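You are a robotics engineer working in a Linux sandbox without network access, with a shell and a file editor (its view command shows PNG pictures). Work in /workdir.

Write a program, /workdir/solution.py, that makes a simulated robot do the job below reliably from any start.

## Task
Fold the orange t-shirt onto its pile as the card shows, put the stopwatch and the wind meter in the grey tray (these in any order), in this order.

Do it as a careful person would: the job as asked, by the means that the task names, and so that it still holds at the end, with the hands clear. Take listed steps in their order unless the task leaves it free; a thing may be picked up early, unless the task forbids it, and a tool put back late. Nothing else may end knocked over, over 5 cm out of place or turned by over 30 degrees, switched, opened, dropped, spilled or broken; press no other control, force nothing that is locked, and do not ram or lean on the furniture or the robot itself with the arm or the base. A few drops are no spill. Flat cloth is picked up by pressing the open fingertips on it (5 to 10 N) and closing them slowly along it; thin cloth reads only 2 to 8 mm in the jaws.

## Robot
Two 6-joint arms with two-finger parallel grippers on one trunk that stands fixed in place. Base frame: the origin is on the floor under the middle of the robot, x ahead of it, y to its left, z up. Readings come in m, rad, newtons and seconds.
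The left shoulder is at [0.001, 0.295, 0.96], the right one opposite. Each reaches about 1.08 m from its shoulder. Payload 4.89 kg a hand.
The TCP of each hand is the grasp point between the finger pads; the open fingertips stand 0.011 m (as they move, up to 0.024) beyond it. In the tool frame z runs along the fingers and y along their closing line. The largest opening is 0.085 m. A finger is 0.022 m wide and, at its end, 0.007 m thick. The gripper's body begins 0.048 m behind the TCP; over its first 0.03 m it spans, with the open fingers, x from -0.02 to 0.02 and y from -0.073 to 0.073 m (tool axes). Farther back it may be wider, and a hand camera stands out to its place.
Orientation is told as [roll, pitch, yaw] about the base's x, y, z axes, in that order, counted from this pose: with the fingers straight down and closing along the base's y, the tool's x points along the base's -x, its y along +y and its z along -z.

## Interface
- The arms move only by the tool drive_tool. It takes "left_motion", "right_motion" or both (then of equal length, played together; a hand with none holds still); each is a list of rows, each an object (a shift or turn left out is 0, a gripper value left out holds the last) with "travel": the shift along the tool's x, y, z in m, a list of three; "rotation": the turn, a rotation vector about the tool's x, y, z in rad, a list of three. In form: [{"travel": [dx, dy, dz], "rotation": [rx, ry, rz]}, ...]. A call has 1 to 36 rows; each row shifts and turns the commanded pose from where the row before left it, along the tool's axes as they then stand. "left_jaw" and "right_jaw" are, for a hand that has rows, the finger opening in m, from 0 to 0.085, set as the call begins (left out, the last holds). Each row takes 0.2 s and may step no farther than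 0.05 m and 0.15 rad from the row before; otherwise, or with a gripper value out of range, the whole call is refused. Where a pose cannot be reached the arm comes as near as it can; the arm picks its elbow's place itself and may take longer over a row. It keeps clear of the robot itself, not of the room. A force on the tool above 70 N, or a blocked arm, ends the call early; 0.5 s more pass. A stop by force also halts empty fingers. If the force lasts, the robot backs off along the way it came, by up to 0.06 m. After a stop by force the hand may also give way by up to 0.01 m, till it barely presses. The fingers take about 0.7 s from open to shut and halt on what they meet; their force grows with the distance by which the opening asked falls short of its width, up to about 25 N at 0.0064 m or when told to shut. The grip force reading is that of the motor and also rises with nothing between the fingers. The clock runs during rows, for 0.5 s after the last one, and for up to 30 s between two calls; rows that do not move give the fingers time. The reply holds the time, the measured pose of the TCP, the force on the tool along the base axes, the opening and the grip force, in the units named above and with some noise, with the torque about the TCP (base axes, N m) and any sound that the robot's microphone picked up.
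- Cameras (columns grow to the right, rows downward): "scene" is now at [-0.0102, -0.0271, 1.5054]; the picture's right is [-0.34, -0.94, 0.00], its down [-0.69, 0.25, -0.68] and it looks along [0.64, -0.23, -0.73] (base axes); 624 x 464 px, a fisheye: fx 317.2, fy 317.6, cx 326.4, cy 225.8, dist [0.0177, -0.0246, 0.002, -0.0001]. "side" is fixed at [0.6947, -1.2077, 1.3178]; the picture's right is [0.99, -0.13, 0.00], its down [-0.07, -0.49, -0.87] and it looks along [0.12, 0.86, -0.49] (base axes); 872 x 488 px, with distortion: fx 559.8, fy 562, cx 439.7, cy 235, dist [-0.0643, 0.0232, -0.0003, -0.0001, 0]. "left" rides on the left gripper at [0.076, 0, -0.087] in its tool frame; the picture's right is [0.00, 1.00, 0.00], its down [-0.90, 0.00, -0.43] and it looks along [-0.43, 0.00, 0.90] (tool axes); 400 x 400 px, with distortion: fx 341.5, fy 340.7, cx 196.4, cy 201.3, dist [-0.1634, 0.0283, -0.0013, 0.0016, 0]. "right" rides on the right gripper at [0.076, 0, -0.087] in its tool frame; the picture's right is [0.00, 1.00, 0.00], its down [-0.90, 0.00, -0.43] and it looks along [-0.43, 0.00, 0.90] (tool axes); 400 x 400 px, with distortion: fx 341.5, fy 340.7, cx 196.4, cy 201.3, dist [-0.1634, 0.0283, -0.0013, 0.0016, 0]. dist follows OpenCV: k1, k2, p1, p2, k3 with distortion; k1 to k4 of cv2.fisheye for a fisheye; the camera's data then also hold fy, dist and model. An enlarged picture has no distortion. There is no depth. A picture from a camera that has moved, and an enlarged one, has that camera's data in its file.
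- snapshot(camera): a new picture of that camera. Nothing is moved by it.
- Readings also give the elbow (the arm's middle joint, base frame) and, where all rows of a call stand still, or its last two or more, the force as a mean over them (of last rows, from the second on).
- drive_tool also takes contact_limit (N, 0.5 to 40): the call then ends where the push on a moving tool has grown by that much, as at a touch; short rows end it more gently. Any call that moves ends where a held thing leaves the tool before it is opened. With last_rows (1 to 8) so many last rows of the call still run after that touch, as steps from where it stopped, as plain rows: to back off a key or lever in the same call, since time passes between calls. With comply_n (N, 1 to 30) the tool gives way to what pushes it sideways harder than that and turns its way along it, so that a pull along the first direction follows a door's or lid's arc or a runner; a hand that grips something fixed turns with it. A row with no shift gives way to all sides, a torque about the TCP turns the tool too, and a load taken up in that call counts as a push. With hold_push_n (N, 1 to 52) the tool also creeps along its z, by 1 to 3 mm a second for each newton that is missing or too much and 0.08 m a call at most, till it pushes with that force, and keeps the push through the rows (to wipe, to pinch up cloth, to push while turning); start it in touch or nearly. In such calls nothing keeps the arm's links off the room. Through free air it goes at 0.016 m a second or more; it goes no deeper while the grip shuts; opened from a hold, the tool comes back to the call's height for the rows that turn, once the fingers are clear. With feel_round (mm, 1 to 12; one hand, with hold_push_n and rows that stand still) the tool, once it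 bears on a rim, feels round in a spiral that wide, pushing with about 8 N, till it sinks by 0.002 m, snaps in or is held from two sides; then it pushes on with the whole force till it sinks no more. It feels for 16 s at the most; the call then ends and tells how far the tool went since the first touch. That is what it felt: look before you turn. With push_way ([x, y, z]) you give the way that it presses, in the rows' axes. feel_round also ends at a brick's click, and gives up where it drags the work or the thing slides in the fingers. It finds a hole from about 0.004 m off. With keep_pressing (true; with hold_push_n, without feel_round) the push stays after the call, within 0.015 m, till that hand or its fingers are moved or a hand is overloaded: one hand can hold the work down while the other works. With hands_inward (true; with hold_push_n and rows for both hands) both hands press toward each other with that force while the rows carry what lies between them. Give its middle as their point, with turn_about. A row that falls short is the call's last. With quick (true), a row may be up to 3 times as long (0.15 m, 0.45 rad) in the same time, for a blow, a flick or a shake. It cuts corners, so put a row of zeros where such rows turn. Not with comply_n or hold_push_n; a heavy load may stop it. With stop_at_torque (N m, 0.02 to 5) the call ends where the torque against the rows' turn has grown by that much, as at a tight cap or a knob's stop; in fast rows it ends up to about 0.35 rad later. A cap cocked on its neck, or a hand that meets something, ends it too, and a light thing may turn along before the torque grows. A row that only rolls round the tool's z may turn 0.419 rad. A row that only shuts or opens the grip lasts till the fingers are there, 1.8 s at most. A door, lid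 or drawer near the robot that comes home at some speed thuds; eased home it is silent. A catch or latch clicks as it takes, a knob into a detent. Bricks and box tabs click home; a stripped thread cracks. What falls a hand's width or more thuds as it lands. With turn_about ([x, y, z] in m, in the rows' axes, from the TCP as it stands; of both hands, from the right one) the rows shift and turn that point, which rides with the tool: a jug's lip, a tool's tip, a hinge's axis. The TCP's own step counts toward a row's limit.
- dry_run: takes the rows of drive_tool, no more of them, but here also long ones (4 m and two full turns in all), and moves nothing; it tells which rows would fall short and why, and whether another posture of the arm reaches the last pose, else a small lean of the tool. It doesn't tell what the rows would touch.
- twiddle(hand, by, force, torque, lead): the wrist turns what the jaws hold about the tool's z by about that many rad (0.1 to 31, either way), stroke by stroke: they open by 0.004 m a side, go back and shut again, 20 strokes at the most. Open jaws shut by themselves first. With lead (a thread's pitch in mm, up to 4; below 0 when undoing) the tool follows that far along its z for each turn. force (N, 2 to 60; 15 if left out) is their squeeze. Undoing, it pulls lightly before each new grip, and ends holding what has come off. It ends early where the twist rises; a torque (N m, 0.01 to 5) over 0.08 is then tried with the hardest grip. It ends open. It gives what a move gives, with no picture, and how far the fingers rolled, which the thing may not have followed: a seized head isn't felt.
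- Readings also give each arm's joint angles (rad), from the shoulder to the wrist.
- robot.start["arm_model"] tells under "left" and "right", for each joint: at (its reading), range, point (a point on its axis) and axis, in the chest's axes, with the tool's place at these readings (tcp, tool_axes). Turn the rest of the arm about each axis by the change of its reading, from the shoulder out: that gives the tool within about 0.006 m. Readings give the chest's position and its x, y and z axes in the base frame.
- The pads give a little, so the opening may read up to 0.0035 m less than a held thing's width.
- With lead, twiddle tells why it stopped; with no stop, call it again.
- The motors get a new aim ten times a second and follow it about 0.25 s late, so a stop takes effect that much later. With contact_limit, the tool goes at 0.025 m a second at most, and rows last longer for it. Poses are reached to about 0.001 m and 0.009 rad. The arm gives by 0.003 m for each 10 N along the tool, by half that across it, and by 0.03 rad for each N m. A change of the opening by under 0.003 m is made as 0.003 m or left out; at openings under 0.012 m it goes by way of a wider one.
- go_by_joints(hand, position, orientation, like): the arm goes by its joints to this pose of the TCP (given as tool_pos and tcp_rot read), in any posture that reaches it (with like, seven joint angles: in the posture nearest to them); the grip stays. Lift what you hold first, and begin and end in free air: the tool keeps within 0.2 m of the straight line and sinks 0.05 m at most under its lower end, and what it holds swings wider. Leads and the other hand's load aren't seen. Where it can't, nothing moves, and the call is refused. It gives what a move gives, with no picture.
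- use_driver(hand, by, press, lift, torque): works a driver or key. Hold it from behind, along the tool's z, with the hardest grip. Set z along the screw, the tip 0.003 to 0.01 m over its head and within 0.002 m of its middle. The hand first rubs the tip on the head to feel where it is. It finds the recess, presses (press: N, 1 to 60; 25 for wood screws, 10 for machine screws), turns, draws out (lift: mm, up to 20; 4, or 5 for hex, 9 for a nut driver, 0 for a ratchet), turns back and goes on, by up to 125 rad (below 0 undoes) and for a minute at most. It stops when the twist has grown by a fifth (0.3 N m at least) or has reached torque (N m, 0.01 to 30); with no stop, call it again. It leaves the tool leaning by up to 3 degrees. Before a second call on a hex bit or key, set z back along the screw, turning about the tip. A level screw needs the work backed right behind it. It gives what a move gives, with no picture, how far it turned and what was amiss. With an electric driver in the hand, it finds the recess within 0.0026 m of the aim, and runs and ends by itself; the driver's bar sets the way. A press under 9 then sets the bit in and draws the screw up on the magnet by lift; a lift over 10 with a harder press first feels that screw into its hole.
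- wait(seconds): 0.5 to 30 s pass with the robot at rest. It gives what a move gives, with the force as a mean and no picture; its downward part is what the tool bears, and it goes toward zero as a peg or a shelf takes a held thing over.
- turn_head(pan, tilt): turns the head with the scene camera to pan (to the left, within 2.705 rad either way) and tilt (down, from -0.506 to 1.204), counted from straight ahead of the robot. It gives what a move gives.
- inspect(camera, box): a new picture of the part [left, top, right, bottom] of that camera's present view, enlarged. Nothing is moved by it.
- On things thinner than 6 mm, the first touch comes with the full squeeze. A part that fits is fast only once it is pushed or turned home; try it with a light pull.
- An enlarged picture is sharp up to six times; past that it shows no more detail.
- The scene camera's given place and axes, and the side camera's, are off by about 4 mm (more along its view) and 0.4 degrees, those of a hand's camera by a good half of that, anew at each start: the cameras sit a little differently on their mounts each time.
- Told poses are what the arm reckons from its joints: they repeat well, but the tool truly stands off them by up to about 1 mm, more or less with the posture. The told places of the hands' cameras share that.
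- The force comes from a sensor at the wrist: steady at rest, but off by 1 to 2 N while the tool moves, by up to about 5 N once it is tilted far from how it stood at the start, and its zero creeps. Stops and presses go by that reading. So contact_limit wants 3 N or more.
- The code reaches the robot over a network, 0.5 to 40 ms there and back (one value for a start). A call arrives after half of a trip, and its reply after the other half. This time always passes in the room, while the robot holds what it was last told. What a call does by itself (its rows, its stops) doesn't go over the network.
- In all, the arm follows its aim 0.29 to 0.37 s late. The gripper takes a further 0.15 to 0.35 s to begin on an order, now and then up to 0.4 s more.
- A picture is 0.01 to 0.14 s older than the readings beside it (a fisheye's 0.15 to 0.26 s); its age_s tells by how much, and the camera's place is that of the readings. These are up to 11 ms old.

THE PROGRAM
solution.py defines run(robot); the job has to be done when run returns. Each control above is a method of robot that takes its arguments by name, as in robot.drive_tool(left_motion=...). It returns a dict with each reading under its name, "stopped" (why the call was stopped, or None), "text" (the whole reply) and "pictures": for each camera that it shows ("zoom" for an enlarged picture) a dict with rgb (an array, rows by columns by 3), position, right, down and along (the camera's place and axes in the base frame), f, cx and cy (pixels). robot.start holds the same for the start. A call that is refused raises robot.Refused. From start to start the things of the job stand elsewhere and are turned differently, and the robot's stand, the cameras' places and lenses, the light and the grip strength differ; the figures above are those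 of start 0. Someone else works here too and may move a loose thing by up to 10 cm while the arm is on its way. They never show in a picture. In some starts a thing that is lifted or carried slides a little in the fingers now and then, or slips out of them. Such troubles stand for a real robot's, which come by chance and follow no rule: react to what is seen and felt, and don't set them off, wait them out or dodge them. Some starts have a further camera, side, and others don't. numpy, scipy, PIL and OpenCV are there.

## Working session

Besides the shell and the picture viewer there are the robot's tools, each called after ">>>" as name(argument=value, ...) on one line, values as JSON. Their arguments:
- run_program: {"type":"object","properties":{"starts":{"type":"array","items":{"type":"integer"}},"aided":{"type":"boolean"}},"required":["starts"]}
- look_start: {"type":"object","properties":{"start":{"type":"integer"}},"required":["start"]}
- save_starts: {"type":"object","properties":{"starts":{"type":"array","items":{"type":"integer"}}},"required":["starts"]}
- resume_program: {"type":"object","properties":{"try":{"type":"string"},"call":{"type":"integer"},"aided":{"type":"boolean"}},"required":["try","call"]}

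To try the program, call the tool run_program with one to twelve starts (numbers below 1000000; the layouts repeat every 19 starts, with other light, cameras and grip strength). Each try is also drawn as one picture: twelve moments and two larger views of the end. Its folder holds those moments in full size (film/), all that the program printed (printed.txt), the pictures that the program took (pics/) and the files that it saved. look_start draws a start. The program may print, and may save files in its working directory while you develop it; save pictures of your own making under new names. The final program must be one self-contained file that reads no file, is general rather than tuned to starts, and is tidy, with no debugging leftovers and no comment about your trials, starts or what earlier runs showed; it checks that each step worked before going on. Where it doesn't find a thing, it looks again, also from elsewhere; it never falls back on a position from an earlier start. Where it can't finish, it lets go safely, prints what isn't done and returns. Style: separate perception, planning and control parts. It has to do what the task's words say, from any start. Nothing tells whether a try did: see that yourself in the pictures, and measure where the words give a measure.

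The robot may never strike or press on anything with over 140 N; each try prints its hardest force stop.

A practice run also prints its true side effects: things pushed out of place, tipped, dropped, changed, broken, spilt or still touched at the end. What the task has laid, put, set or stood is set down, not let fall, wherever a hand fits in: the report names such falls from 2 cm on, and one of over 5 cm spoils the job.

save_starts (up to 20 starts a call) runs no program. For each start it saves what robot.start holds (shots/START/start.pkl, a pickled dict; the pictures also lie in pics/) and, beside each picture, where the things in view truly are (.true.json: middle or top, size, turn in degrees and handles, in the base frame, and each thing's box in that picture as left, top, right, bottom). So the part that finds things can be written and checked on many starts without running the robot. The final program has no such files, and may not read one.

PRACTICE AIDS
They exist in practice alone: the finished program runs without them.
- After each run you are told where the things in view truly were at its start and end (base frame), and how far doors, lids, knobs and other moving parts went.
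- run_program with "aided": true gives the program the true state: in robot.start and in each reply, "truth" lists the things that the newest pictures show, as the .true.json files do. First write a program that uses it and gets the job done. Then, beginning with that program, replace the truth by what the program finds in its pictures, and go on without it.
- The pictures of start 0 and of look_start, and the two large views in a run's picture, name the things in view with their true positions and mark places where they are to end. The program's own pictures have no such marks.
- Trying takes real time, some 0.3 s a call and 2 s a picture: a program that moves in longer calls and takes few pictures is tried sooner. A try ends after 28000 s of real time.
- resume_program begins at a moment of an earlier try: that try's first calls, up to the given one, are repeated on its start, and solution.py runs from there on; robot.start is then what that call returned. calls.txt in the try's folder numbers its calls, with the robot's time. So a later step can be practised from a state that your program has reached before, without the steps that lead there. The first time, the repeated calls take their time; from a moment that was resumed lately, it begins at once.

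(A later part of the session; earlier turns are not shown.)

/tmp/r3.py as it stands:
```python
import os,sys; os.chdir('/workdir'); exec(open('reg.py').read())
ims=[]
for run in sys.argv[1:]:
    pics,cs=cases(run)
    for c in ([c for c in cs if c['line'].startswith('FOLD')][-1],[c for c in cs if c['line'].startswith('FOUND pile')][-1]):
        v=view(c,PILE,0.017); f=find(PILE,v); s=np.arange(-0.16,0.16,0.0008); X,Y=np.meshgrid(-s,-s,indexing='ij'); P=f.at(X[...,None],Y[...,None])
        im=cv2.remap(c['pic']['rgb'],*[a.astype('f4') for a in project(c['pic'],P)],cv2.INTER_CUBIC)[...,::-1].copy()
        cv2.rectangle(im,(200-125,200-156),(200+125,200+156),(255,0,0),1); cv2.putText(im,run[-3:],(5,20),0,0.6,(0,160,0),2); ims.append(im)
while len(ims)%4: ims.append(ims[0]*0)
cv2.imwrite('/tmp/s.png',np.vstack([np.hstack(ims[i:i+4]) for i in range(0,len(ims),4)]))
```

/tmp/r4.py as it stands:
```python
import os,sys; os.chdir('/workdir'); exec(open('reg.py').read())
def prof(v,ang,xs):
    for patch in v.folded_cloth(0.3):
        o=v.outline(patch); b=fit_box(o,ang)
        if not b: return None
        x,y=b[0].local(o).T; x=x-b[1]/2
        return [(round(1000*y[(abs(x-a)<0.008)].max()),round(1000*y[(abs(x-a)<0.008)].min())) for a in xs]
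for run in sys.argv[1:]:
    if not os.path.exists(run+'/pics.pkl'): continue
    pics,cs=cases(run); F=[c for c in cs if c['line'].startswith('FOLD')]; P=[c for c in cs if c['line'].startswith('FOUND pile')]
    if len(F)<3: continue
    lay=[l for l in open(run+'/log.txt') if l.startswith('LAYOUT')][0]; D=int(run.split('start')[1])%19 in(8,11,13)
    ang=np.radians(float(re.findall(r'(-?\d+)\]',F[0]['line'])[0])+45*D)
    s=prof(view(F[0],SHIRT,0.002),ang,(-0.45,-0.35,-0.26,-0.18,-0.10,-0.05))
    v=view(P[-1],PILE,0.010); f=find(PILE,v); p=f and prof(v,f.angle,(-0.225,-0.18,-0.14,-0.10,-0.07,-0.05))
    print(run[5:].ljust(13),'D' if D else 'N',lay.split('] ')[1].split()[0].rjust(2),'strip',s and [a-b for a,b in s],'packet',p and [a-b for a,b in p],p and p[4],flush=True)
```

>>> run_program(starts=[127,146,184,201,163,207,224,209,218,29], aided=true)

```text
start 127: the program ran to its end; ended at 650 s after 234 calls; force stops 0; side effects: none; picture: runs/040_start127/film.png
truly, at the start (base frame, m): orange t-shirt middle [0.742, 0.487, 0.742], its own corners (two of the hem, then the upper outer ends) [[0.429, 0.433, 0.742], [0.687, 0.175, 0.743], [1.026, 0.383, 0.743], [0.637, 0.771, 0.743]], the middle of its top edge [0.9, 0.646, 0.742], 100% lying open; stopwatch middle [0.875, 0.29, 0.749], turned -65.0 degrees; grey tray top [0.398, 0.585, 0.744], turned -43.0 degrees; wind meter middle [0.992, 0.259, 0.749], turned 40.0 degrees; open day tray middle [0.398, 0.585, 0.752], turned -43.0 degrees; spare servo pack middle [0.481, -0.396, 0.74], turned 39.0 degrees; spare receiver pack middle [0.573, -0.304, 0.74], turned 50.0 degrees; folded orange t-shirt middle [0.525, 0.846, 0.771], turned -44.0 degrees; folded orange t-shirt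 middle [0.528, 0.856, 0.75], turned -46.0 degrees
truly, at the end (base frame, m): orange t-shirt middle [0.519, 0.839, 0.793], its own corners (two of the hem, then the upper outer ends) [[0.559, 0.916, 0.786], [0.617, 0.848, 0.787], [0.535, 0.921, 0.797], [0.555, 0.872, 0.787]], the middle of its top edge [0.609, 0.931, 0.774], 27% lying open; stopwatch middle [0.379, 0.61, 0.753], turned -132.0 degrees; grey tray top [0.399, 0.587, 0.744], turned -43.0 degrees; wind meter middle [0.42, 0.567, 0.753], turned -43.0 degrees
truly, parts that move: blue tool box lid turns from 0 (shut) to 100 (open) degrees: -0 at the start, -0 to -0 on the way, -0 at the end

start 146: the program ran to its end; ended at 677 s after 247 calls; force stops 0; side effects: none; picture: runs/040_start146/film.png
truly, at the start (base frame, m): orange t-shirt middle [0.742, 0.487, 0.742], its own corners (two of the hem, then the upper outer ends) [[0.429, 0.433, 0.742], [0.687, 0.175, 0.743], [1.026, 0.383, 0.743], [0.637, 0.771, 0.743]], the middle of its top edge [0.9, 0.646, 0.742], 100% lying open; stopwatch middle [0.875, 0.29, 0.749], turned -65.0 degrees; grey tray top [0.398, 0.585, 0.744], turned -43.0 degrees; wind meter middle [0.992, 0.259, 0.749], turned 40.0 degrees; open day tray middle [0.398, 0.585, 0.752], turned -43.0 degrees; spare receiver pack middle [0.573, -0.304, 0.74], turned 50.0 degrees; folded orange t-shirt middle [0.525, 0.846, 0.771], turned -44.0 degrees; folded orange t-shirt middle [0.528, 0.856, 0.75], turned -46.0 degrees
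truly, at the end (base frame, m): orange t-shirt middle [0.524, 0.847, 0.793], its own corners (two of the hem, then the upper outer ends) [[0.568, 0.92, 0.786], [0.609, 0.878, 0.789], [0.543, 0.92, 0.801], [0.593, 0.883, 0.787]], the middle of its top edge [0.616, 0.929, 0.772], 28% lying open; stopwatch middle [0.378, 0.604, 0.753], turned -131.0 degrees; grey tray top [0.399, 0.586, 0.744], turned -42.0 degrees; wind meter middle [0.421, 0.567, 0.753], turned -42.0 degrees
truly, parts that move: blue tool box lid turns from 0 (shut) to 100 (open) degrees: -0 at the start, -0 to -0 on the way, -0 at the end

start 184: the program ran to its end; ended at 779 s after 288 calls; force stops 0; side effects: none; picture: runs/040_start184/film.png
truly, at the start (base frame, m): orange t-shirt middle [0.742, 0.487, 0.742], its own corners (two of the hem, then the upper outer ends) [[0.429, 0.433, 0.742], [0.687, 0.175, 0.743], [1.026, 0.383, 0.743], [0.637, 0.771, 0.743]], the middle of its top edge [0.9, 0.646, 0.742], 100% lying open; stopwatch middle [0.875, 0.29, 0.749], turned -65.0 degrees; grey tray top [0.398, 0.585, 0.744], turned -43.0 degrees; wind meter middle [0.992, 0.259, 0.749], turned 40.0 degrees; open day tray middle [0.398, 0.585, 0.752], turned -43.0 degrees; folded orange t-shirt middle [0.525, 0.846, 0.771], turned -44.0 degrees; spare receiver pack middle [0.573, -0.304, 0.74], turned 50.0 degrees; folded orange t-shirt middle [0.528, 0.856, 0.75], turned -46.0 degrees
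truly, at the end (base frame, m): orange t-shirt middle [0.526, 0.833, 0.793], its own corners (two of the hem, then the upper outer ends) [[0.574, 0.895, 0.787], [0.617, 0.868, 0.783], [0.556, 0.922, 0.801], [0.602, 0.847, 0.798]], the middle of its top edge [0.617, 0.921, 0.776], 27% lying open; stopwatch middle [0.378, 0.607, 0.753], turned -135.0 degrees; grey tray top [0.399, 0.587, 0.744], turned -43.0 degrees; wind meter middle [0.419, 0.566, 0.753], turned -43.0 degrees
truly, parts that move: blue tool box lid turns from 0 (shut) to 100 (open) degrees: -0 at the start, -0 to -0 on the way, -0 at the end

start 201: the program ran to its end; ended at 657 s after 239 calls; force stops 0; side effects: none; picture: runs/040_start201/film.png
truly, at the start (base frame, m): orange t-shirt middle [0.706, 0.523, 0.742], its own corners (two of the hem, then the upper outer ends) [[0.394, 0.468, 0.742], [0.652, 0.21, 0.743], [0.99, 0.418, 0.743], [0.602, 0.806, 0.743]], the middle of its top edge [0.865, 0.681, 0.742], 100% lying open; stopwatch middle [0.982, 0.229, 0.749], turned 21.0 degrees; grey tray top [0.347, 0.62, 0.744], turned -45.0 degrees; wind meter middle [0.889, 0.19, 0.749], turned -137.0 degrees; open day tray middle [0.347, 0.62, 0.752], turned -45.0 degrees; folded orange t-shirt middle [0.49, 0.882, 0.771], turned -44.0 degrees; folded orange t-shirt middle [0.493, 0.891, 0.75], turned -46.0 degrees; spare receiver pack middle [0.537, -0.269, 0.74], turned 50.0 degrees
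truly, at the end (base frame, m): orange t-shirt middle [0.489, 0.872, 0.793], its own corners (two of the hem, then the upper outer ends) [[0.528, 0.963, 0.785], [0.569, 0.913, 0.792], [0.501, 0.946, 0.796], [0.564, 0.908, 0.799]], the middle of its top edge [0.588, 0.95, 0.775], 29% lying open; stopwatch middle [0.328, 0.641, 0.753], turned 46.0 degrees; grey tray top [0.348, 0.621, 0.744], turned -46.0 degrees; wind meter middle [0.367, 0.599, 0.753], turned 134.0 degrees
truly, parts that move: blue tool box lid turns from 0 (shut) to 100 (open) degrees: -0 at the start, -0 to -0 on the way, -0 at the end; blue tool box latch turns from 0 (shut) to 80 (open) degrees: -0 at the start, -0 to -0 on the way, -0 at the end

start 163: the program ran to its end; ended at 709 s after 251 calls; force stops 0; side effects: none; picture: runs/040_start163/film.png
truly, at the start (base frame, m): orange t-shirt middle [0.706, 0.523, 0.742], its own corners (two of the hem, then the upper outer ends) [[0.394, 0.468, 0.742], [0.652, 0.21, 0.743], [0.99, 0.418, 0.743], [0.602, 0.806, 0.743]], the middle of its top edge [0.865, 0.681, 0.742], 100% lying open; stopwatch middle [0.982, 0.229, 0.749], turned 21.0 degrees; grey tray top [0.347, 0.62, 0.744], turned -45.0 degrees; wind meter middle [0.889, 0.19, 0.749], turned -137.0 degrees; spare servo pack middle [0.445, -0.361, 0.74], turned 39.0 degrees; open day tray middle [0.347, 0.62, 0.752], turned -45.0 degrees; spare receiver pack middle [0.537, -0.269, 0.74], turned 50.0 degrees
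truly, at the end (base frame, m): orange t-shirt middle [0.454, 0.897, 0.793], its own corners (two of the hem, then the upper outer ends) [[0.488, 1.004, 0.786], [0.569, 0.913, 0.786], [0.442, 0.981, 0.801], [0.534, 0.922, 0.788]], the middle of its top edge [0.52, 1.005, 0.777], 28% lying open; stopwatch middle [0.33, 0.64, 0.753], turned 47.0 degrees; grey tray top [0.348, 0.62, 0.744], turned -45.0 degrees; wind meter middle [0.368, 0.598, 0.753], turned 136.0 degrees
truly, parts that move: blue tool box lid turns from 0 (shut) to 100 (open) degrees: -0 at the start, -0 to -0 on the way, -0 at the end; blue tool box latch turns from 0 (shut) to 80 (open) degrees: -0 at the start, -0 to -0 on the way, -0 at the end

start 207: the program ran to its end; ended at 567 s after 210 calls; force stops 0; side effects: none; picture: runs/040_start207/film.png
truly, at the start (base frame, m): orange t-shirt middle [0.869, -0.33, 0.742], its own corners (two of the hem, then the upper outer ends) [[0.609, -0.147, 0.742], [0.61, -0.512, 0.743], [0.996, -0.604, 0.743], [0.996, -0.055, 0.743]], the middle of its top edge [1.093, -0.33, 0.742], 100% lying open; stopwatch middle [0.831, -0.614, 0.749], turned -75.0 degrees; grey tray top [0.708, 0.016, 0.744], turned -85.0 degrees; wind meter middle [0.847, -0.721, 0.749], turned 128.0 degrees; open day tray middle [0.708, 0.016, 0.752], turned -85.0 degrees
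truly, at the end (base frame, m): orange t-shirt middle [0.956, 0.086, 0.794], its own corners (two of the hem, then the upper outer ends) [[1.049, 0.129, 0.789], [1.033, 0.083, 0.788], [1.004, 0.08, 0.795], [1.02, 0.03, 0.808]], the middle of its top edge [1.083, 0.092, 0.782], 27% lying open; stopwatch middle [0.715, -0.008, 0.753], turned 10.0 degrees; grey tray top [0.711, 0.017, 0.744], turned -85.0 degrees; wind meter middle [0.709, 0.047, 0.753], turned 95.0 degrees; spare receiver pack middle [0.19, -0.77, 0.74], turned 5.0 degrees; spare servo pack middle [0.06, -0.77, 0.74], turned -6.0 degrees
truly, parts that move: blue tool box lid turns from 0 (shut) to 100 (open) degrees: -0 at the start, -0 to -0 on the way, -0 at the end

start 224: the program ran to its end; ended at 1009 s after 391 calls; force stops 0; side effects: none; picture: runs/040_start224/film.png
truly, at the start (base frame, m): orange t-shirt middle [0.869, -0.23, 0.742], its own corners (two of the hem, then the upper outer ends) [[0.609, -0.047, 0.742], [0.609, -0.412, 0.743], [0.996, -0.504, 0.743], [0.996, 0.045, 0.743]], the middle of its top edge [1.093, -0.23, 0.742], 100% lying open; stopwatch middle [0.834, -0.461, 0.749], turned -56.0 degrees; grey tray top [0.74, 0.121, 0.744], turned -95.0 degrees; wind meter middle [0.698, -0.619, 0.749], turned -129.0 degrees; open day tray middle [0.74, 0.121, 0.752], turned -95.0 degrees; spare receiver pack middle [0.19, -0.67, 0.74], turned 5.0 degrees
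truly, at the end (base frame, m): orange t-shirt middle [0.961, 0.193, 0.794], its own corners (two of the hem, then the upper outer ends) [[1.061, 0.243, 0.786], [1.029, 0.18, 0.784], [1.016, 0.261, 0.809], [1.028, 0.169, 0.794]], the middle of its top edge [1.083, 0.214, 0.773], 26% lying open; stopwatch middle [0.834, -0.461, 0.749], turned -56.0 degrees; grey tray top [0.774, 0.019, 0.744], turned -99.0 degrees; wind meter middle [0.762, 0.069, 0.764], turned -99.0 degrees; spare receiver pack middle [0.19, -0.67, 0.74], turned 5.0 degrees
truly, parts that move: blue tool box lid turns from 0 (shut) to 100 (open) degrees: -0 at the start, -0 to -0 on the way, -0 at the end
Stopped because the wind meter does not get into the tray
Not done: putting the wind meter in the tray; putting the stopwatch in the tray

start 209: the program ran to its end; ended at 584 s after 224 calls; force stops 0; side effects: none; picture: runs/040_start209/film.png
truly, at the start (base frame, m): orange t-shirt middle [0.869, -0.23, 0.742], its own corners (two of the hem, then the upper outer ends) [[0.609, -0.047, 0.742], [0.609, -0.412, 0.743], [0.996, -0.504, 0.743], [0.996, 0.045, 0.743]], the middle of its top edge [1.093, -0.23, 0.742], 100% lying open; stopwatch middle [0.806, -0.457, 0.749], turned -58.0 degrees; grey tray top [0.738, 0.119, 0.744], turned -106.0 degrees; wind meter middle [0.794, -0.681, 0.749], turned 108.0 degrees; open day tray middle [0.738, 0.119, 0.752], turned -106.0 degrees
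truly, at the end (base frame, m): orange t-shirt middle [0.951, 0.218, 0.794], its own corners (two of the hem, then the upper outer ends) [[1.043, 0.272, 0.783], [1.022, 0.198, 0.788], [1.0, 0.294, 0.801], [1.027, 0.166, 0.791]], the middle of its top edge [1.08, 0.235, 0.774], 26% lying open; stopwatch middle [0.733, 0.091, 0.753], turned -20.0 degrees; grey tray top [0.741, 0.118, 0.744], turned -106.0 degrees; wind meter middle [0.748, 0.145, 0.753], turned 73.0 degrees; spare receiver pack middle [0.19, -0.67, 0.74], turned 5.0 degrees
truly, parts that move: blue tool box lid turns from 0 (shut) to 100 (open) degrees: -0 at the start, -0 to -0 on the way, -0 at the end

start 218: the program ran to its end; ended at 518 s after 189 calls; force stops 0; side effects: none; picture: runs/040_start218/film.png
truly, at the start (base frame, m): orange t-shirt middle [0.869, -0.23, 0.742], its own corners (two of the hem, then the upper outer ends) [[0.609, -0.047, 0.742], [0.609, -0.412, 0.743], [0.996, -0.504, 0.743], [0.996, 0.045, 0.743]], the middle of its top edge [1.093, -0.23, 0.742], 100% lying open; stopwatch middle [0.87, -0.603, 0.749], turned -178.0 degrees; grey tray top [0.737, 0.119, 0.744], turned -91.0 degrees; wind meter middle [0.699, -0.548, 0.749], turned -177.0 degrees; open day tray middle [0.737, 0.119, 0.752], turned -91.0 degrees; spare receiver pack middle [0.19, -0.67, 0.74], turned 5.0 degrees
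truly, at the end (base frame, m): orange t-shirt middle [0.95, 0.197, 0.794], its own corners (two of the hem, then the upper outer ends) [[1.043, 0.244, 0.788], [1.029, 0.191, 0.783], [1.003, 0.265, 0.807], [1.025, 0.193, 0.792]], the middle of its top edge [1.076, 0.219, 0.781], 27% lying open; stopwatch middle [0.737, 0.092, 0.753], turned -178.0 degrees; grey tray top [0.739, 0.119, 0.744], turned -90.0 degrees; wind meter middle [0.74, 0.149, 0.753], turned -90.0 degrees; spare receiver pack middle [0.19, -0.67, 0.74], turned 5.0 degrees
truly, parts that move: blue tool box lid turns from 0 (shut) to 100 (open) degrees: -0 at the start, -0 to -0 on the way, -0 at the end

start 29: the program ran to its end; ended at 488 s after 182 calls; force stops 0; side effects: none; picture: runs/040_start29/film.png
truly, at the start (base frame, m): orange t-shirt middle [0.869, -0.28, 0.742], its own corners (two of the hem, then the upper outer ends) [[0.609, -0.097, 0.742], [0.61, -0.462, 0.743], [0.996, -0.554, 0.743], [0.996, -0.005, 0.743]], the middle of its top edge [1.093, -0.28, 0.742], 100% lying open; stopwatch middle [0.796, -0.565, 0.749], turned -108.0 degrees; grey tray top [0.733, 0.056, 0.744], turned -102.0 degrees; wind meter middle [0.689, -0.679, 0.749], turned -102.0 degrees; spare receiver pack middle [0.19, -0.72, 0.74], turned 5.0 degrees; open day tray middle [0.733, 0.056, 0.752], turned -102.0 degrees; spare servo pack middle [0.06, -0.72, 0.74], turned -6.0 degrees
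truly, at the end (base frame, m): orange t-shirt middle [0.95, 0.134, 0.795], its own corners (two of the hem, then the upper outer ends) [[1.051, 0.167, 0.783], [1.042, 0.116, 0.783], [0.992, 0.214, 0.801], [0.993, 0.14, 0.789]], the middle of its top edge [1.077, 0.139, 0.779], 26% lying open; stopwatch middle [0.728, 0.027, 0.753], turned 165.0 degrees; grey tray top [0.734, 0.056, 0.744], turned -101.0 degrees; wind meter middle [0.738, 0.084, 0.753], turned -101.0 degrees; spare receiver pack middle [0.19, -0.72, 0.74], turned 5.0 degrees
truly, parts that move: blue tool box lid turns from 0 (shut) to 100 (open) degrees: -0 at the start, -0 to -0 on the way, -0 at the end
```

```bash
cd /workdir && export OMP_NUM_THREADS=1 OPENBLAS_NUM_THREADS=1; python3 /tmp/r4.py runs/040_*; python3 /tmp/r3.py runs/040_*; for r in runs/040_*; do echo $r; grep -E "^FOLD" $r/log.txt | cut -c1-100 | tr '\n' ' '; echo; grep TRUE $r/log.txt | tail -1; done; echo; awk '/plan_patting/{p=1} p' runs/040_start224/log.txt | grep -vE "^(travel|feel<pat|pat)" | cut -c1-200 | head -90
```

```text
040_start127  D -1 strip [190, 189, 188, 186, 186, 187] packet [189, 197, 202, 209, 211, 214] (104, -107)
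040_start146  D -1 strip [193, 193, 190, 187, 186, 185] packet [192, 201, 211, 219, 225, 229] (114, -111)
040_start163  D -1 strip [183, 179, 179, 174, 171, 164] packet [179, 194, 211, 223, 231, 215] (107, -124)
040_start184  D -1 strip [183, 180, 180, 179, 178, 174] packet [188, 193, 199, 205, 210, 208] (106, -104)
040_start201  D -1 strip [189, 189, 187, 183, 183, 183] packet [195, 202, 201, 210, 218, 220] (109, -109)
040_start207  N  1 strip [191, 187, 186, 184, 183, 183] packet [191, 196, 199, 200, 206, 204] (103, -103)
040_start209  N -1 strip [178, 174, 170, 166, 170, 168] packet [178, 190, 195, 202, 205, 207] (105, -100)
040_start218  N -1 strip [176, 174, 172, 170, 172, 168] packet [184, 194, 199, 202, 205, 205] (104, -101)
040_start224  N -1 strip [175, 176, 174, 172, 175, 174] packet [188, 197, 201, 206, 209, 212] (106, -103)
040_start29   N -1 strip [179, 174, 172, 168, 168, 168] packet [186, 194, 198, 199, 199, 198] (100, -99)
runs/040_start127
FOLD  [0.775, -0.205, 71] L 0.493 W 0.186 out 0.004 m_25 FOLD  [0.69, 0.25, 87] L 0.229 W 0.203 out 0.003 m_28 FOLD  [0.693, 0.24, 88] L 0.253 W 0.200 out 0.008 m_29 
TRUE  top 0.034 [-2. -1.] [[82, 20, 5], [69, -69, 6], [70, 41, 16], [46, -6, 6], [126, -8, -7]]
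runs/040_start146
FOLD  [0.746, -0.191, 79] L 0.492 W 0.188 out 0.004 m_25 FOLD  [0.698, 0.249, 88] L 0.227 W 0.201 out 0.003 m_28 FOLD  [0.697, 0.24, 93] L 0.250 W 0.212 out 0.009 m_29 
TRUE  top 0.033 [ 4. -4.] [[87, 15, 5], [86, -44, 8], [70, 33, 20], [78, -29, 6], [127, -14, -9]]
runs/040_start163
FOLD  [0.799, -0.224, 63] L 0.489 W 0.175 out 0.009 m_25 FOLD  [0.695, 0.22, 86] L 0.226 W 0.199 out 0.003 m_28 FOLD  [0.691, 0.207, 94] L 0.256 W 0.204 out 0.016 m_29 
TRUE  top 0.031 [-3.  7.] [[102, 48, 5], [82, -73, 5], [55, 69, 20], [67, -40, 7], [123, 23, -4]]
runs/040_start184
FOLD  [0.746, -0.192, 79] L 0.492 W 0.178 out 0.006 m_31 FOLD  [0.692, 0.253, 86] L 0.227 W 0.202 out 0.003 m_34 FOLD  [0.691, 0.241, 84] L 0.252 W 0.196 out 0.010 m_35 
TRUE  top 0.033 [-1. -1.] [[77, 6, 6], [87, -43, 2], [85, 38, 20], [61, -47, 17], [126, -7, -5]]
runs/040_start201
FOLD  [0.802, -0.219, 64] L 0.488 W 0.184 out 0.004 m_25 FOLD  [0.693, 0.22, 86] L 0.226 W 0.200 out 0.003 m_28 FOLD  [0.692, 0.208, 88] L 0.254 W 0.202 out 0.011 m_29 
TRUE  top 0.033 [ 1. -1.] [[94, 31, 4], [85, -33, 11], [64, 40, 15], [78, -32, 18], [125, -22, -6]]
runs/040_start207
FOLD  [0.855, 0.147, 3] L 0.488 W 0.183 out 0.009 m_15 FOLD  [0.847, 0.412, 0] L 0.226 W 0.201 out 0.003 m_18 FOLD  [0.844, 0.412, 1] L 0.249 W 0.195 out 0.004 m_19 
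TRUE  top 0.033 [-5.  1.] [[90, 39, 8], [72, -6, 7], [43, -7, 14], [56, -58, 27], [122, 1, 1]]
runs/040_start209
FOLD  [0.848, 0.034, 0] L 0.488 W 0.170 out 0.014 m_15 FOLD  [0.787, 0.409, 0] L 0.225 W 0.198 out 0.003 m_18 FOLD  [0.784, 0.411, 4] L 0.252 W 0.193 out 0.007 m_19 
TRUE  top 0.034 [-4.  5.] [[93, 51, 2], [65, -21, 7], [52, 77, 20], [68, -53, 10], [126, 11, -7]]
runs/040_start218
FOLD  [0.846, 0.031, 0] L 0.484 W 0.172 out 0.009 m_15 FOLD  [0.788, 0.403, 1] L 0.226 W 0.198 out 0.003 m_18 FOLD  [0.782, 0.405, 3] L 0.254 W 0.193 out 0.006 m_19 
TRUE  top 0.032 [-7.  5.] [[91, 40, 7], [70, -11, 2], [53, 66, 26], [67, -8, 11], [120, 11, 0]]
runs/040_start224
FOLD  [0.851, 0.027, 0] L 0.491 W 0.173 out 0.008 m_15 FOLD  [0.785, 0.404, 1] L 0.228 W 0.200 out 0.004 m_18 FOLD  [0.781, 0.408, 5] L 0.253 W 0.199 out 0.008 m_19 
TRUE  top 0.034 [1. 7.] [[107, 49, 5], [69, -11, 3], [63, 71, 28], [67, -23, 13], [126, 17, -8]]
runs/040_start29
FOLD  [0.843, 0.098, 1] L 0.481 W 0.170 out 0.013 m_15 FOLD  [0.817, 0.403, 1] L 0.228 W 0.200 out 0.003 m_18 FOLD  [0.814, 0.404, 2] L 0.251 W 0.191 out 0.003 m_19 
TRUE  top 0.034 [-4.  0.] [[99, 26, 2], [87, -24, 2], [43, 77, 20], [39, 3, 8], [123, -4, -2]]

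plan plan_patting cost 0.02 slack -0.000 {'left': 1} None cpu 0.0
FOUND pile [0.95, 0.42, 7] err [-1.  6.] 2 top [0.951, 0.414, 4] low [0.96, 0.421, 1] m_24
TRUE  top 0.034 [1. 7.] [[107, 49, 5], [69, -11, 3], [63, 71, 28], [67, -23, 13], [126, 17, -8]]
FOUND tray [0.735, 0.348, 85] err [-1.  0.] 0 m_25
FOUND wind meter [0.697, -0.392, 142] err [-1.  0.] 0 m_26
plan plan_carry cost 0.00 slack 0.024 {'right': -1} right cpu 0.0
FOUND wind meter [0.695, -0.39, 142] err [-3.  2.] 0 m_27
take<carry t=408.8 r=2470 |r [0.697, -0.619, 0.796] F[0.4, 0.1, 1.0] op 0.0660 g 0 
feel<take t=410.9 r=2473 |r [0.697, -0.619, 0.764] F[0.3, 0.1, 1.3] op 0.0660 g 0 
set_jaws<take t=413.3 r=2477 |r [0.696, -0.619, 0.764] F[0.6, 0.4, 0.3] op 0.0400 g 26 
<genexpr><convey t=417.0 r=2484 |r [0.713, -0.347, 0.802] F[0.5, 0.6, -0.7] op 0.0400 g 26 
<genexpr><convey t=419.7 r=2489 |r [0.728, -0.104, 0.8] F[-0.6, 0.0, -0.2] op 0.0076 g 2 [('stopped', 'stopped in row 11 (right hand): the held thing left the tool; the commanded pose is now the measu
lost_grip<<genexpr> t=420.6 r=2490 |r [0.728, -0.104, 0.8] F[-0.5, 0.2, 0.3] op 0.0000 g 20 
set_jaws<release t=422.3 r=2492 |r [0.728, -0.104, 0.8] F[-0.4, 0.0, 0.1] op 0.0467 g 0 
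release<carry t=423.6 r=2493 |r [0.728, -0.104, 0.86] F[-0.1, 0.2, 0.3] op 0.0467 g 0 
FOUND tray [0.736, 0.348, 85] err [0. 0.] 0 m_28
FOUND wind meter [0.721, 0.053, 158] err [-1.  2.] -0 m_29
FOUND wind meter [0.721, 0.051, 158] err [-1.  0.] -0 m_30
plan plan_carry cost 0.00 slack 0.023 {'right': 1} right cpu 0.0
FOUND wind meter [0.723, 0.05, 158] err [ 1. -1.] -1 m_31
take<carry t=445.9 r=2528 |r [0.725, -0.176, 0.795] F[0.6, -0.4, 0.7] op 0.0665 g 0 
feel<take t=447.8 r=2532 |r [0.725, -0.176, 0.765] F[-0.3, 0.1, 0.5] op 0.0665 g 0 
set_jaws<take t=450.2 r=2535 |r [0.725, -0.176, 0.764] F[-0.5, 0.1, 0.8] op 0.0400 g 27 
<genexpr><convey t=452.4 r=2539 |r [0.732, -0.063, 0.808] F[0.3, 0.3, 0.5] op 0.0156 g 2 [('stopped', 'stopped in row 8 (right hand): the held thing left the tool; the commanded pose is now the measur
lost_grip<<genexpr> t=453.3 r=2540 |r [0.732, -0.063, 0.808] F[0.0, 0.6, 0.8] op 0.0000 g 22 
set_jaws<release t=454.8 r=2542 |r [0.732, -0.063, 0.808] F[0.2, 0.5, 0.9] op 0.0460 g 0 
release<carry t=455.9 r=2543 |r [0.732, -0.064, 0.868] F[0.0, 0.0, 0.3] op 0.0460 g 0 
FOUND tray [0.735, 0.348, 85] err [-1.  0.] 0 m_32
FOUND wind meter [0.724, 0.115, 162] err [-1.  1.] -0 m_33
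plan plan_carry cost 0.00 slack 0.060 {'left': -1} left cpu 0.0
FOUND wind meter [0.724, 0.117, 162] err [-2.  3.] -0 m_34
take<carry t=479.5 r=2579 |l [0.729, -0.112, 0.794] F[-0.2, 0.0, 1.0] op 0.0665 g 0 
feel<take t=481.4 r=2581 |l [0.729, -0.112, 0.764] F[-0.3, -0.2, 0.9] op 0.0665 g 0 
set_jaws<take t=483.7 r=2585 |l [0.729, -0.112, 0.764] F[-0.1, -0.2, 0.9] op 0.0400 g 26 
<genexpr><convey t=488.3 r=2592 |l [0.742, 0.111, 0.808] F[-0.2, 0.0, -0.2] op 0.0400 g 27 
<genexpr><convey t=489.6 r=2595 |l [0.743, 0.15, 0.808] F[-0.3, -0.5, 0.0] op 0.0400 g 27 
GONE False cells 1692 [0.24 0.29 0.55 0.9 ] true 0.001 m_35
INHAND 0.0299 true 0.0577 m_36
lower<carry t=490.9 r=2598 |l [0.773, 0.148, 0.808] F[-0.5, -0.1, 0.1] op 0.0400 g 27 
feel<lower t=493.6 r=2604 |l [0.773, 0.148, 0.768] F[0.1, -0.3, 2.4] op 0.0400 g 26 [('stopped', "stopped in row 11 (left hand): the force on the tool changed by as much as was asked; the commanded po
feel<lower t=494.8 r=2606 |l [0.773, 0.148, 0.768] F[-0.4, -0.3, 2.3] op 0.0400 g 26 [('stopped', "stopped in row 3 (left hand): the force on the tool changed by as much as was asked; the commanded po
set_jaws<release t=496.5 r=2609 |l [0.773, 0.148, 0.768] F[-0.1, -0.4, 1.0] op 0.0460 g 0 
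release<carry t=497.6 r=2610 |l [0.773, 0.148, 0.829] F[-0.2, 0.0, -0.1] op 0.0460 g 0 
FOUND tray [0.735, 0.347, 85] err [-1. -1.] 0 m_37
FOUND wind meter [0.709, 0.383, 173] err [-2.  2.] -1 m_38
plan plan_carry cost 0.00 slack 0.071 {'left': -1} left cpu 0.0
FOUND wind meter [0.711, 0.384, 174] err [0. 3.] 0 m_39
take<carry t=524.5 r=2652 |l [0.715, 0.157, 0.799] F[-0.3, 0.0, 0.4] op 0.0660 g 0 
feel<take t=526.1 r=2655 |l [0.716, 0.156, 0.782] F[-0.5, -1.0, 2.5] op 0.0660 g 0 [('stopped', "stopped in row 6 (left hand): the force on the tool changed by as much as was asked; the commanded pose
feel<take t=527.3 r=2657 |l [0.716, 0.156, 0.782] F[0.4, -0.5, 2.3] op 0.0665 g 0 [('stopped', "stopped in row 3 (left hand): the force on the tool changed by as much as was asked; the commanded pose 
rise<take t=528.1 r=2658 |l [0.716, 0.156, 0.786] F[-0.3, 0.3, 0.0] op 0.0660 g 0 
set_jaws<take t=530.3 r=2662 |l [0.716, 0.156, 0.786] F[-0.4, 0.3, 0.2] op 0.0400 g 26 
<genexpr><convey t=531.8 r=2665 |l [0.743, 0.148, 0.807] F[-0.8, 0.1, -0.4] op 0.0400 g 26 
GONE False cells 1713 [0.23 0.33 0.43 0.83] true 0.001 m_40
INHAND -0.0052 true -0.0027 m_41
lower<carry t=533.0 r=2668 |l [0.738, 0.149, 0.808] F[0.1, 0.0, -0.1] op 0.0400 g 27 
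feel<lower t=535.0 r=2673 |l [0.738, 0.149, 0.786] F[-0.3, 0.1, 0.7] op 0.0400 g 26 [('stopped', "stopped in row 7 (left hand): the force on the tool changed by as much as was asked; the commanded pos
feel<lower t=536.0 r=2676 |l [0.739, 0.149, 0.785] F[0.0, 0.3, -0.1] op 0.0400 g 26 [('stopped', "stopped in row 3 (left hand): the force on the tool changed by as much as was asked; the commanded pos
<genexpr><convey t=537.5 r=2679 |l [0.715, 0.156, 0.809] F[0.0, 0.0, -0.3] op 0.0400 g 27 
feel<carry t=539.4 r=2683 |l [0.716, 0.156, 0.788] F[-0.2, 0.3, 0.2] op 0.0400 g 27 [('stopped', "stopped in row 6 (left hand): the force on the tool changed by as much as was asked; the commanded pos
feel<carry t=540.5 r=2685 |l [0.715, 0.157, 0.787] F[-0.4, 0.0, 0.0] op 0.0400 g 27 [('stopped', "stopped in row 3 (left hand): the force on the tool changed by as much as was asked; the commanded pos
set_jaws<release t=541.8 r=2687 |l [0.715, 0.156, 0.787] F[-0.4, 0.1, 0.8] op 0.0460 g 0 
release<carry t=543.1 r=2689 |l [0.715, 0.156, 0.848] F[-0.5, 0.2, -0.4] op 0.0460 g 0 
FOUND tray [0.736, 0.348, 85] err [0. 0.] 0 m_42
FOUND wind meter [0.711, 0.385, 172] err [-1.  2.] -0 m_43
plan plan_carry cost 0.00 slack 0.071 {'left': -1} left cpu 0.0
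FOUND wind meter [0.712, 0.386, 173] err [0. 3.] 1 m_44
take<carry t=571.6 r=2734 |l [0.716, 0.158, 0.799] F[-0.4, 0.1, 1.0] op 0.0660 g 0 
feel<take t=573.3 r=2736 |l [0.718, 0.157, 0.782] F[-0.6, -0.6, 2.1] op 0.0660 g 0 [('stopped', "stopped in row 6 (left hand): the force on the tool changed by as much as was asked; the commanded pose
feel<take t=574.5 r=2739 |l [0.718, 0.158, 0.782] F[-0.2, -0.6, 2.5] op 0.0660 g 0 [('stopped', "stopped in row 3 (left hand): the force on the tool changed by as much as was asked; the commanded pose
rise<take t=575.4 r=2740 |l [0.717, 0.158, 0.786] F[-0.5, 0.0, 0.0] op 0.0660 g 0 
set_jaws<take t=577.7 r=2743 |l [0.717, 0.158, 0.786] F[-0.7, 0.0, 0.2] op 0.0400 g 26 
<genexpr><convey t=579.2 r=2746 |l [0.744, 0.15, 0.808] F[-1.1, 0.2, -0.1] op 0.0400 g 27 
GONE False cells 1720 [0.21 0.31 0.44 0.81] true 0.001 m_45
INHAND -0.0040 true -0.0015 m_46
lower<carry t=580.5 r=2750 |l [0.74, 0.151, 0.807] F[-0.3, -0.4, 0.1] op 0.0400 g 27 
feel<lower t=582.4 r=2754 |l [0.74, 0.151, 0.786] F[-0.7, -0.4, 1.9] op 0.0400 g 27 [('stopped', "stopped in row 7 (left hand): the force on the tool changed by as much as was asked; the commanded pos
feel<lower t=583.5 r=2756 |l [0.741, 0.151, 0.785] F[-0.5, 0.4, -0.4] op 0.0400 g 27 [('stopped', "stopped in row 3 (left hand): the force on the tool changed by as much as was asked; the commanded po
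<genexpr><convey t=585.0 r=2759 |l [0.717, 0.158, 0.808] F[-0.4, -0.4, 0.3] op 0.0400 g 27 
feel<carry t=586.9 r=2763 |l [0.717, 0.158, 0.789] F[-0.2, -0.3, 1.6] op 0.0400 g 27 [('stopped', "stopped in row 7 (left hand): the force on the tool changed by as much as was asked; the commanded po
feel<carry t=587.9 r=2765 |l [0.717, 0.158, 0.788] F[-0.4, 0.2, -0.1] op 0.0400 g 26 [('stopped', "stopped in row 3 (left hand): the force on the tool changed by as much as was asked; the commanded po
set_jaws<release t=589.7 r=2767 |l [0.717, 0.158, 0.788] F[-0.3, 0.4, 0.7] op 0.0460 g 0 
release<carry t=590.8 r=2768 |l [0.717, 0.159, 0.848] F[-0.4, 0.0, 0.3] op 0.0460 g 0 
FOUND tray [0.736, 0.348, 85] err [0. 1.] 0 m_47
FOUND wind meter [0.711, 0.386, 172] err [-1.  2.] -0 m_48
plan plan_carry cost 0.00 slack 0.071 {'left': -1} left cpu 0.0
FOUND wind meter [0.712, 0.387, 173] err [0. 3.] 0 m_49
take<carry t=618.3 r=2813 |l [0.717, 0.16, 0.799] F[-0.6, 0.2, 0.8] op 0.0660 g 0 
feel<take t=620.4 r=2815 |l [0.717, 0.159, 0.769] F[-0.5, 0.2, 1.0] op 0.0660 g 0 
set_jaws<take t=626.3 r=2825 |l [0.717, 0.16, 0.77] F[-0.5, 0.1, 2.6] op 0.0423 g 26 
```

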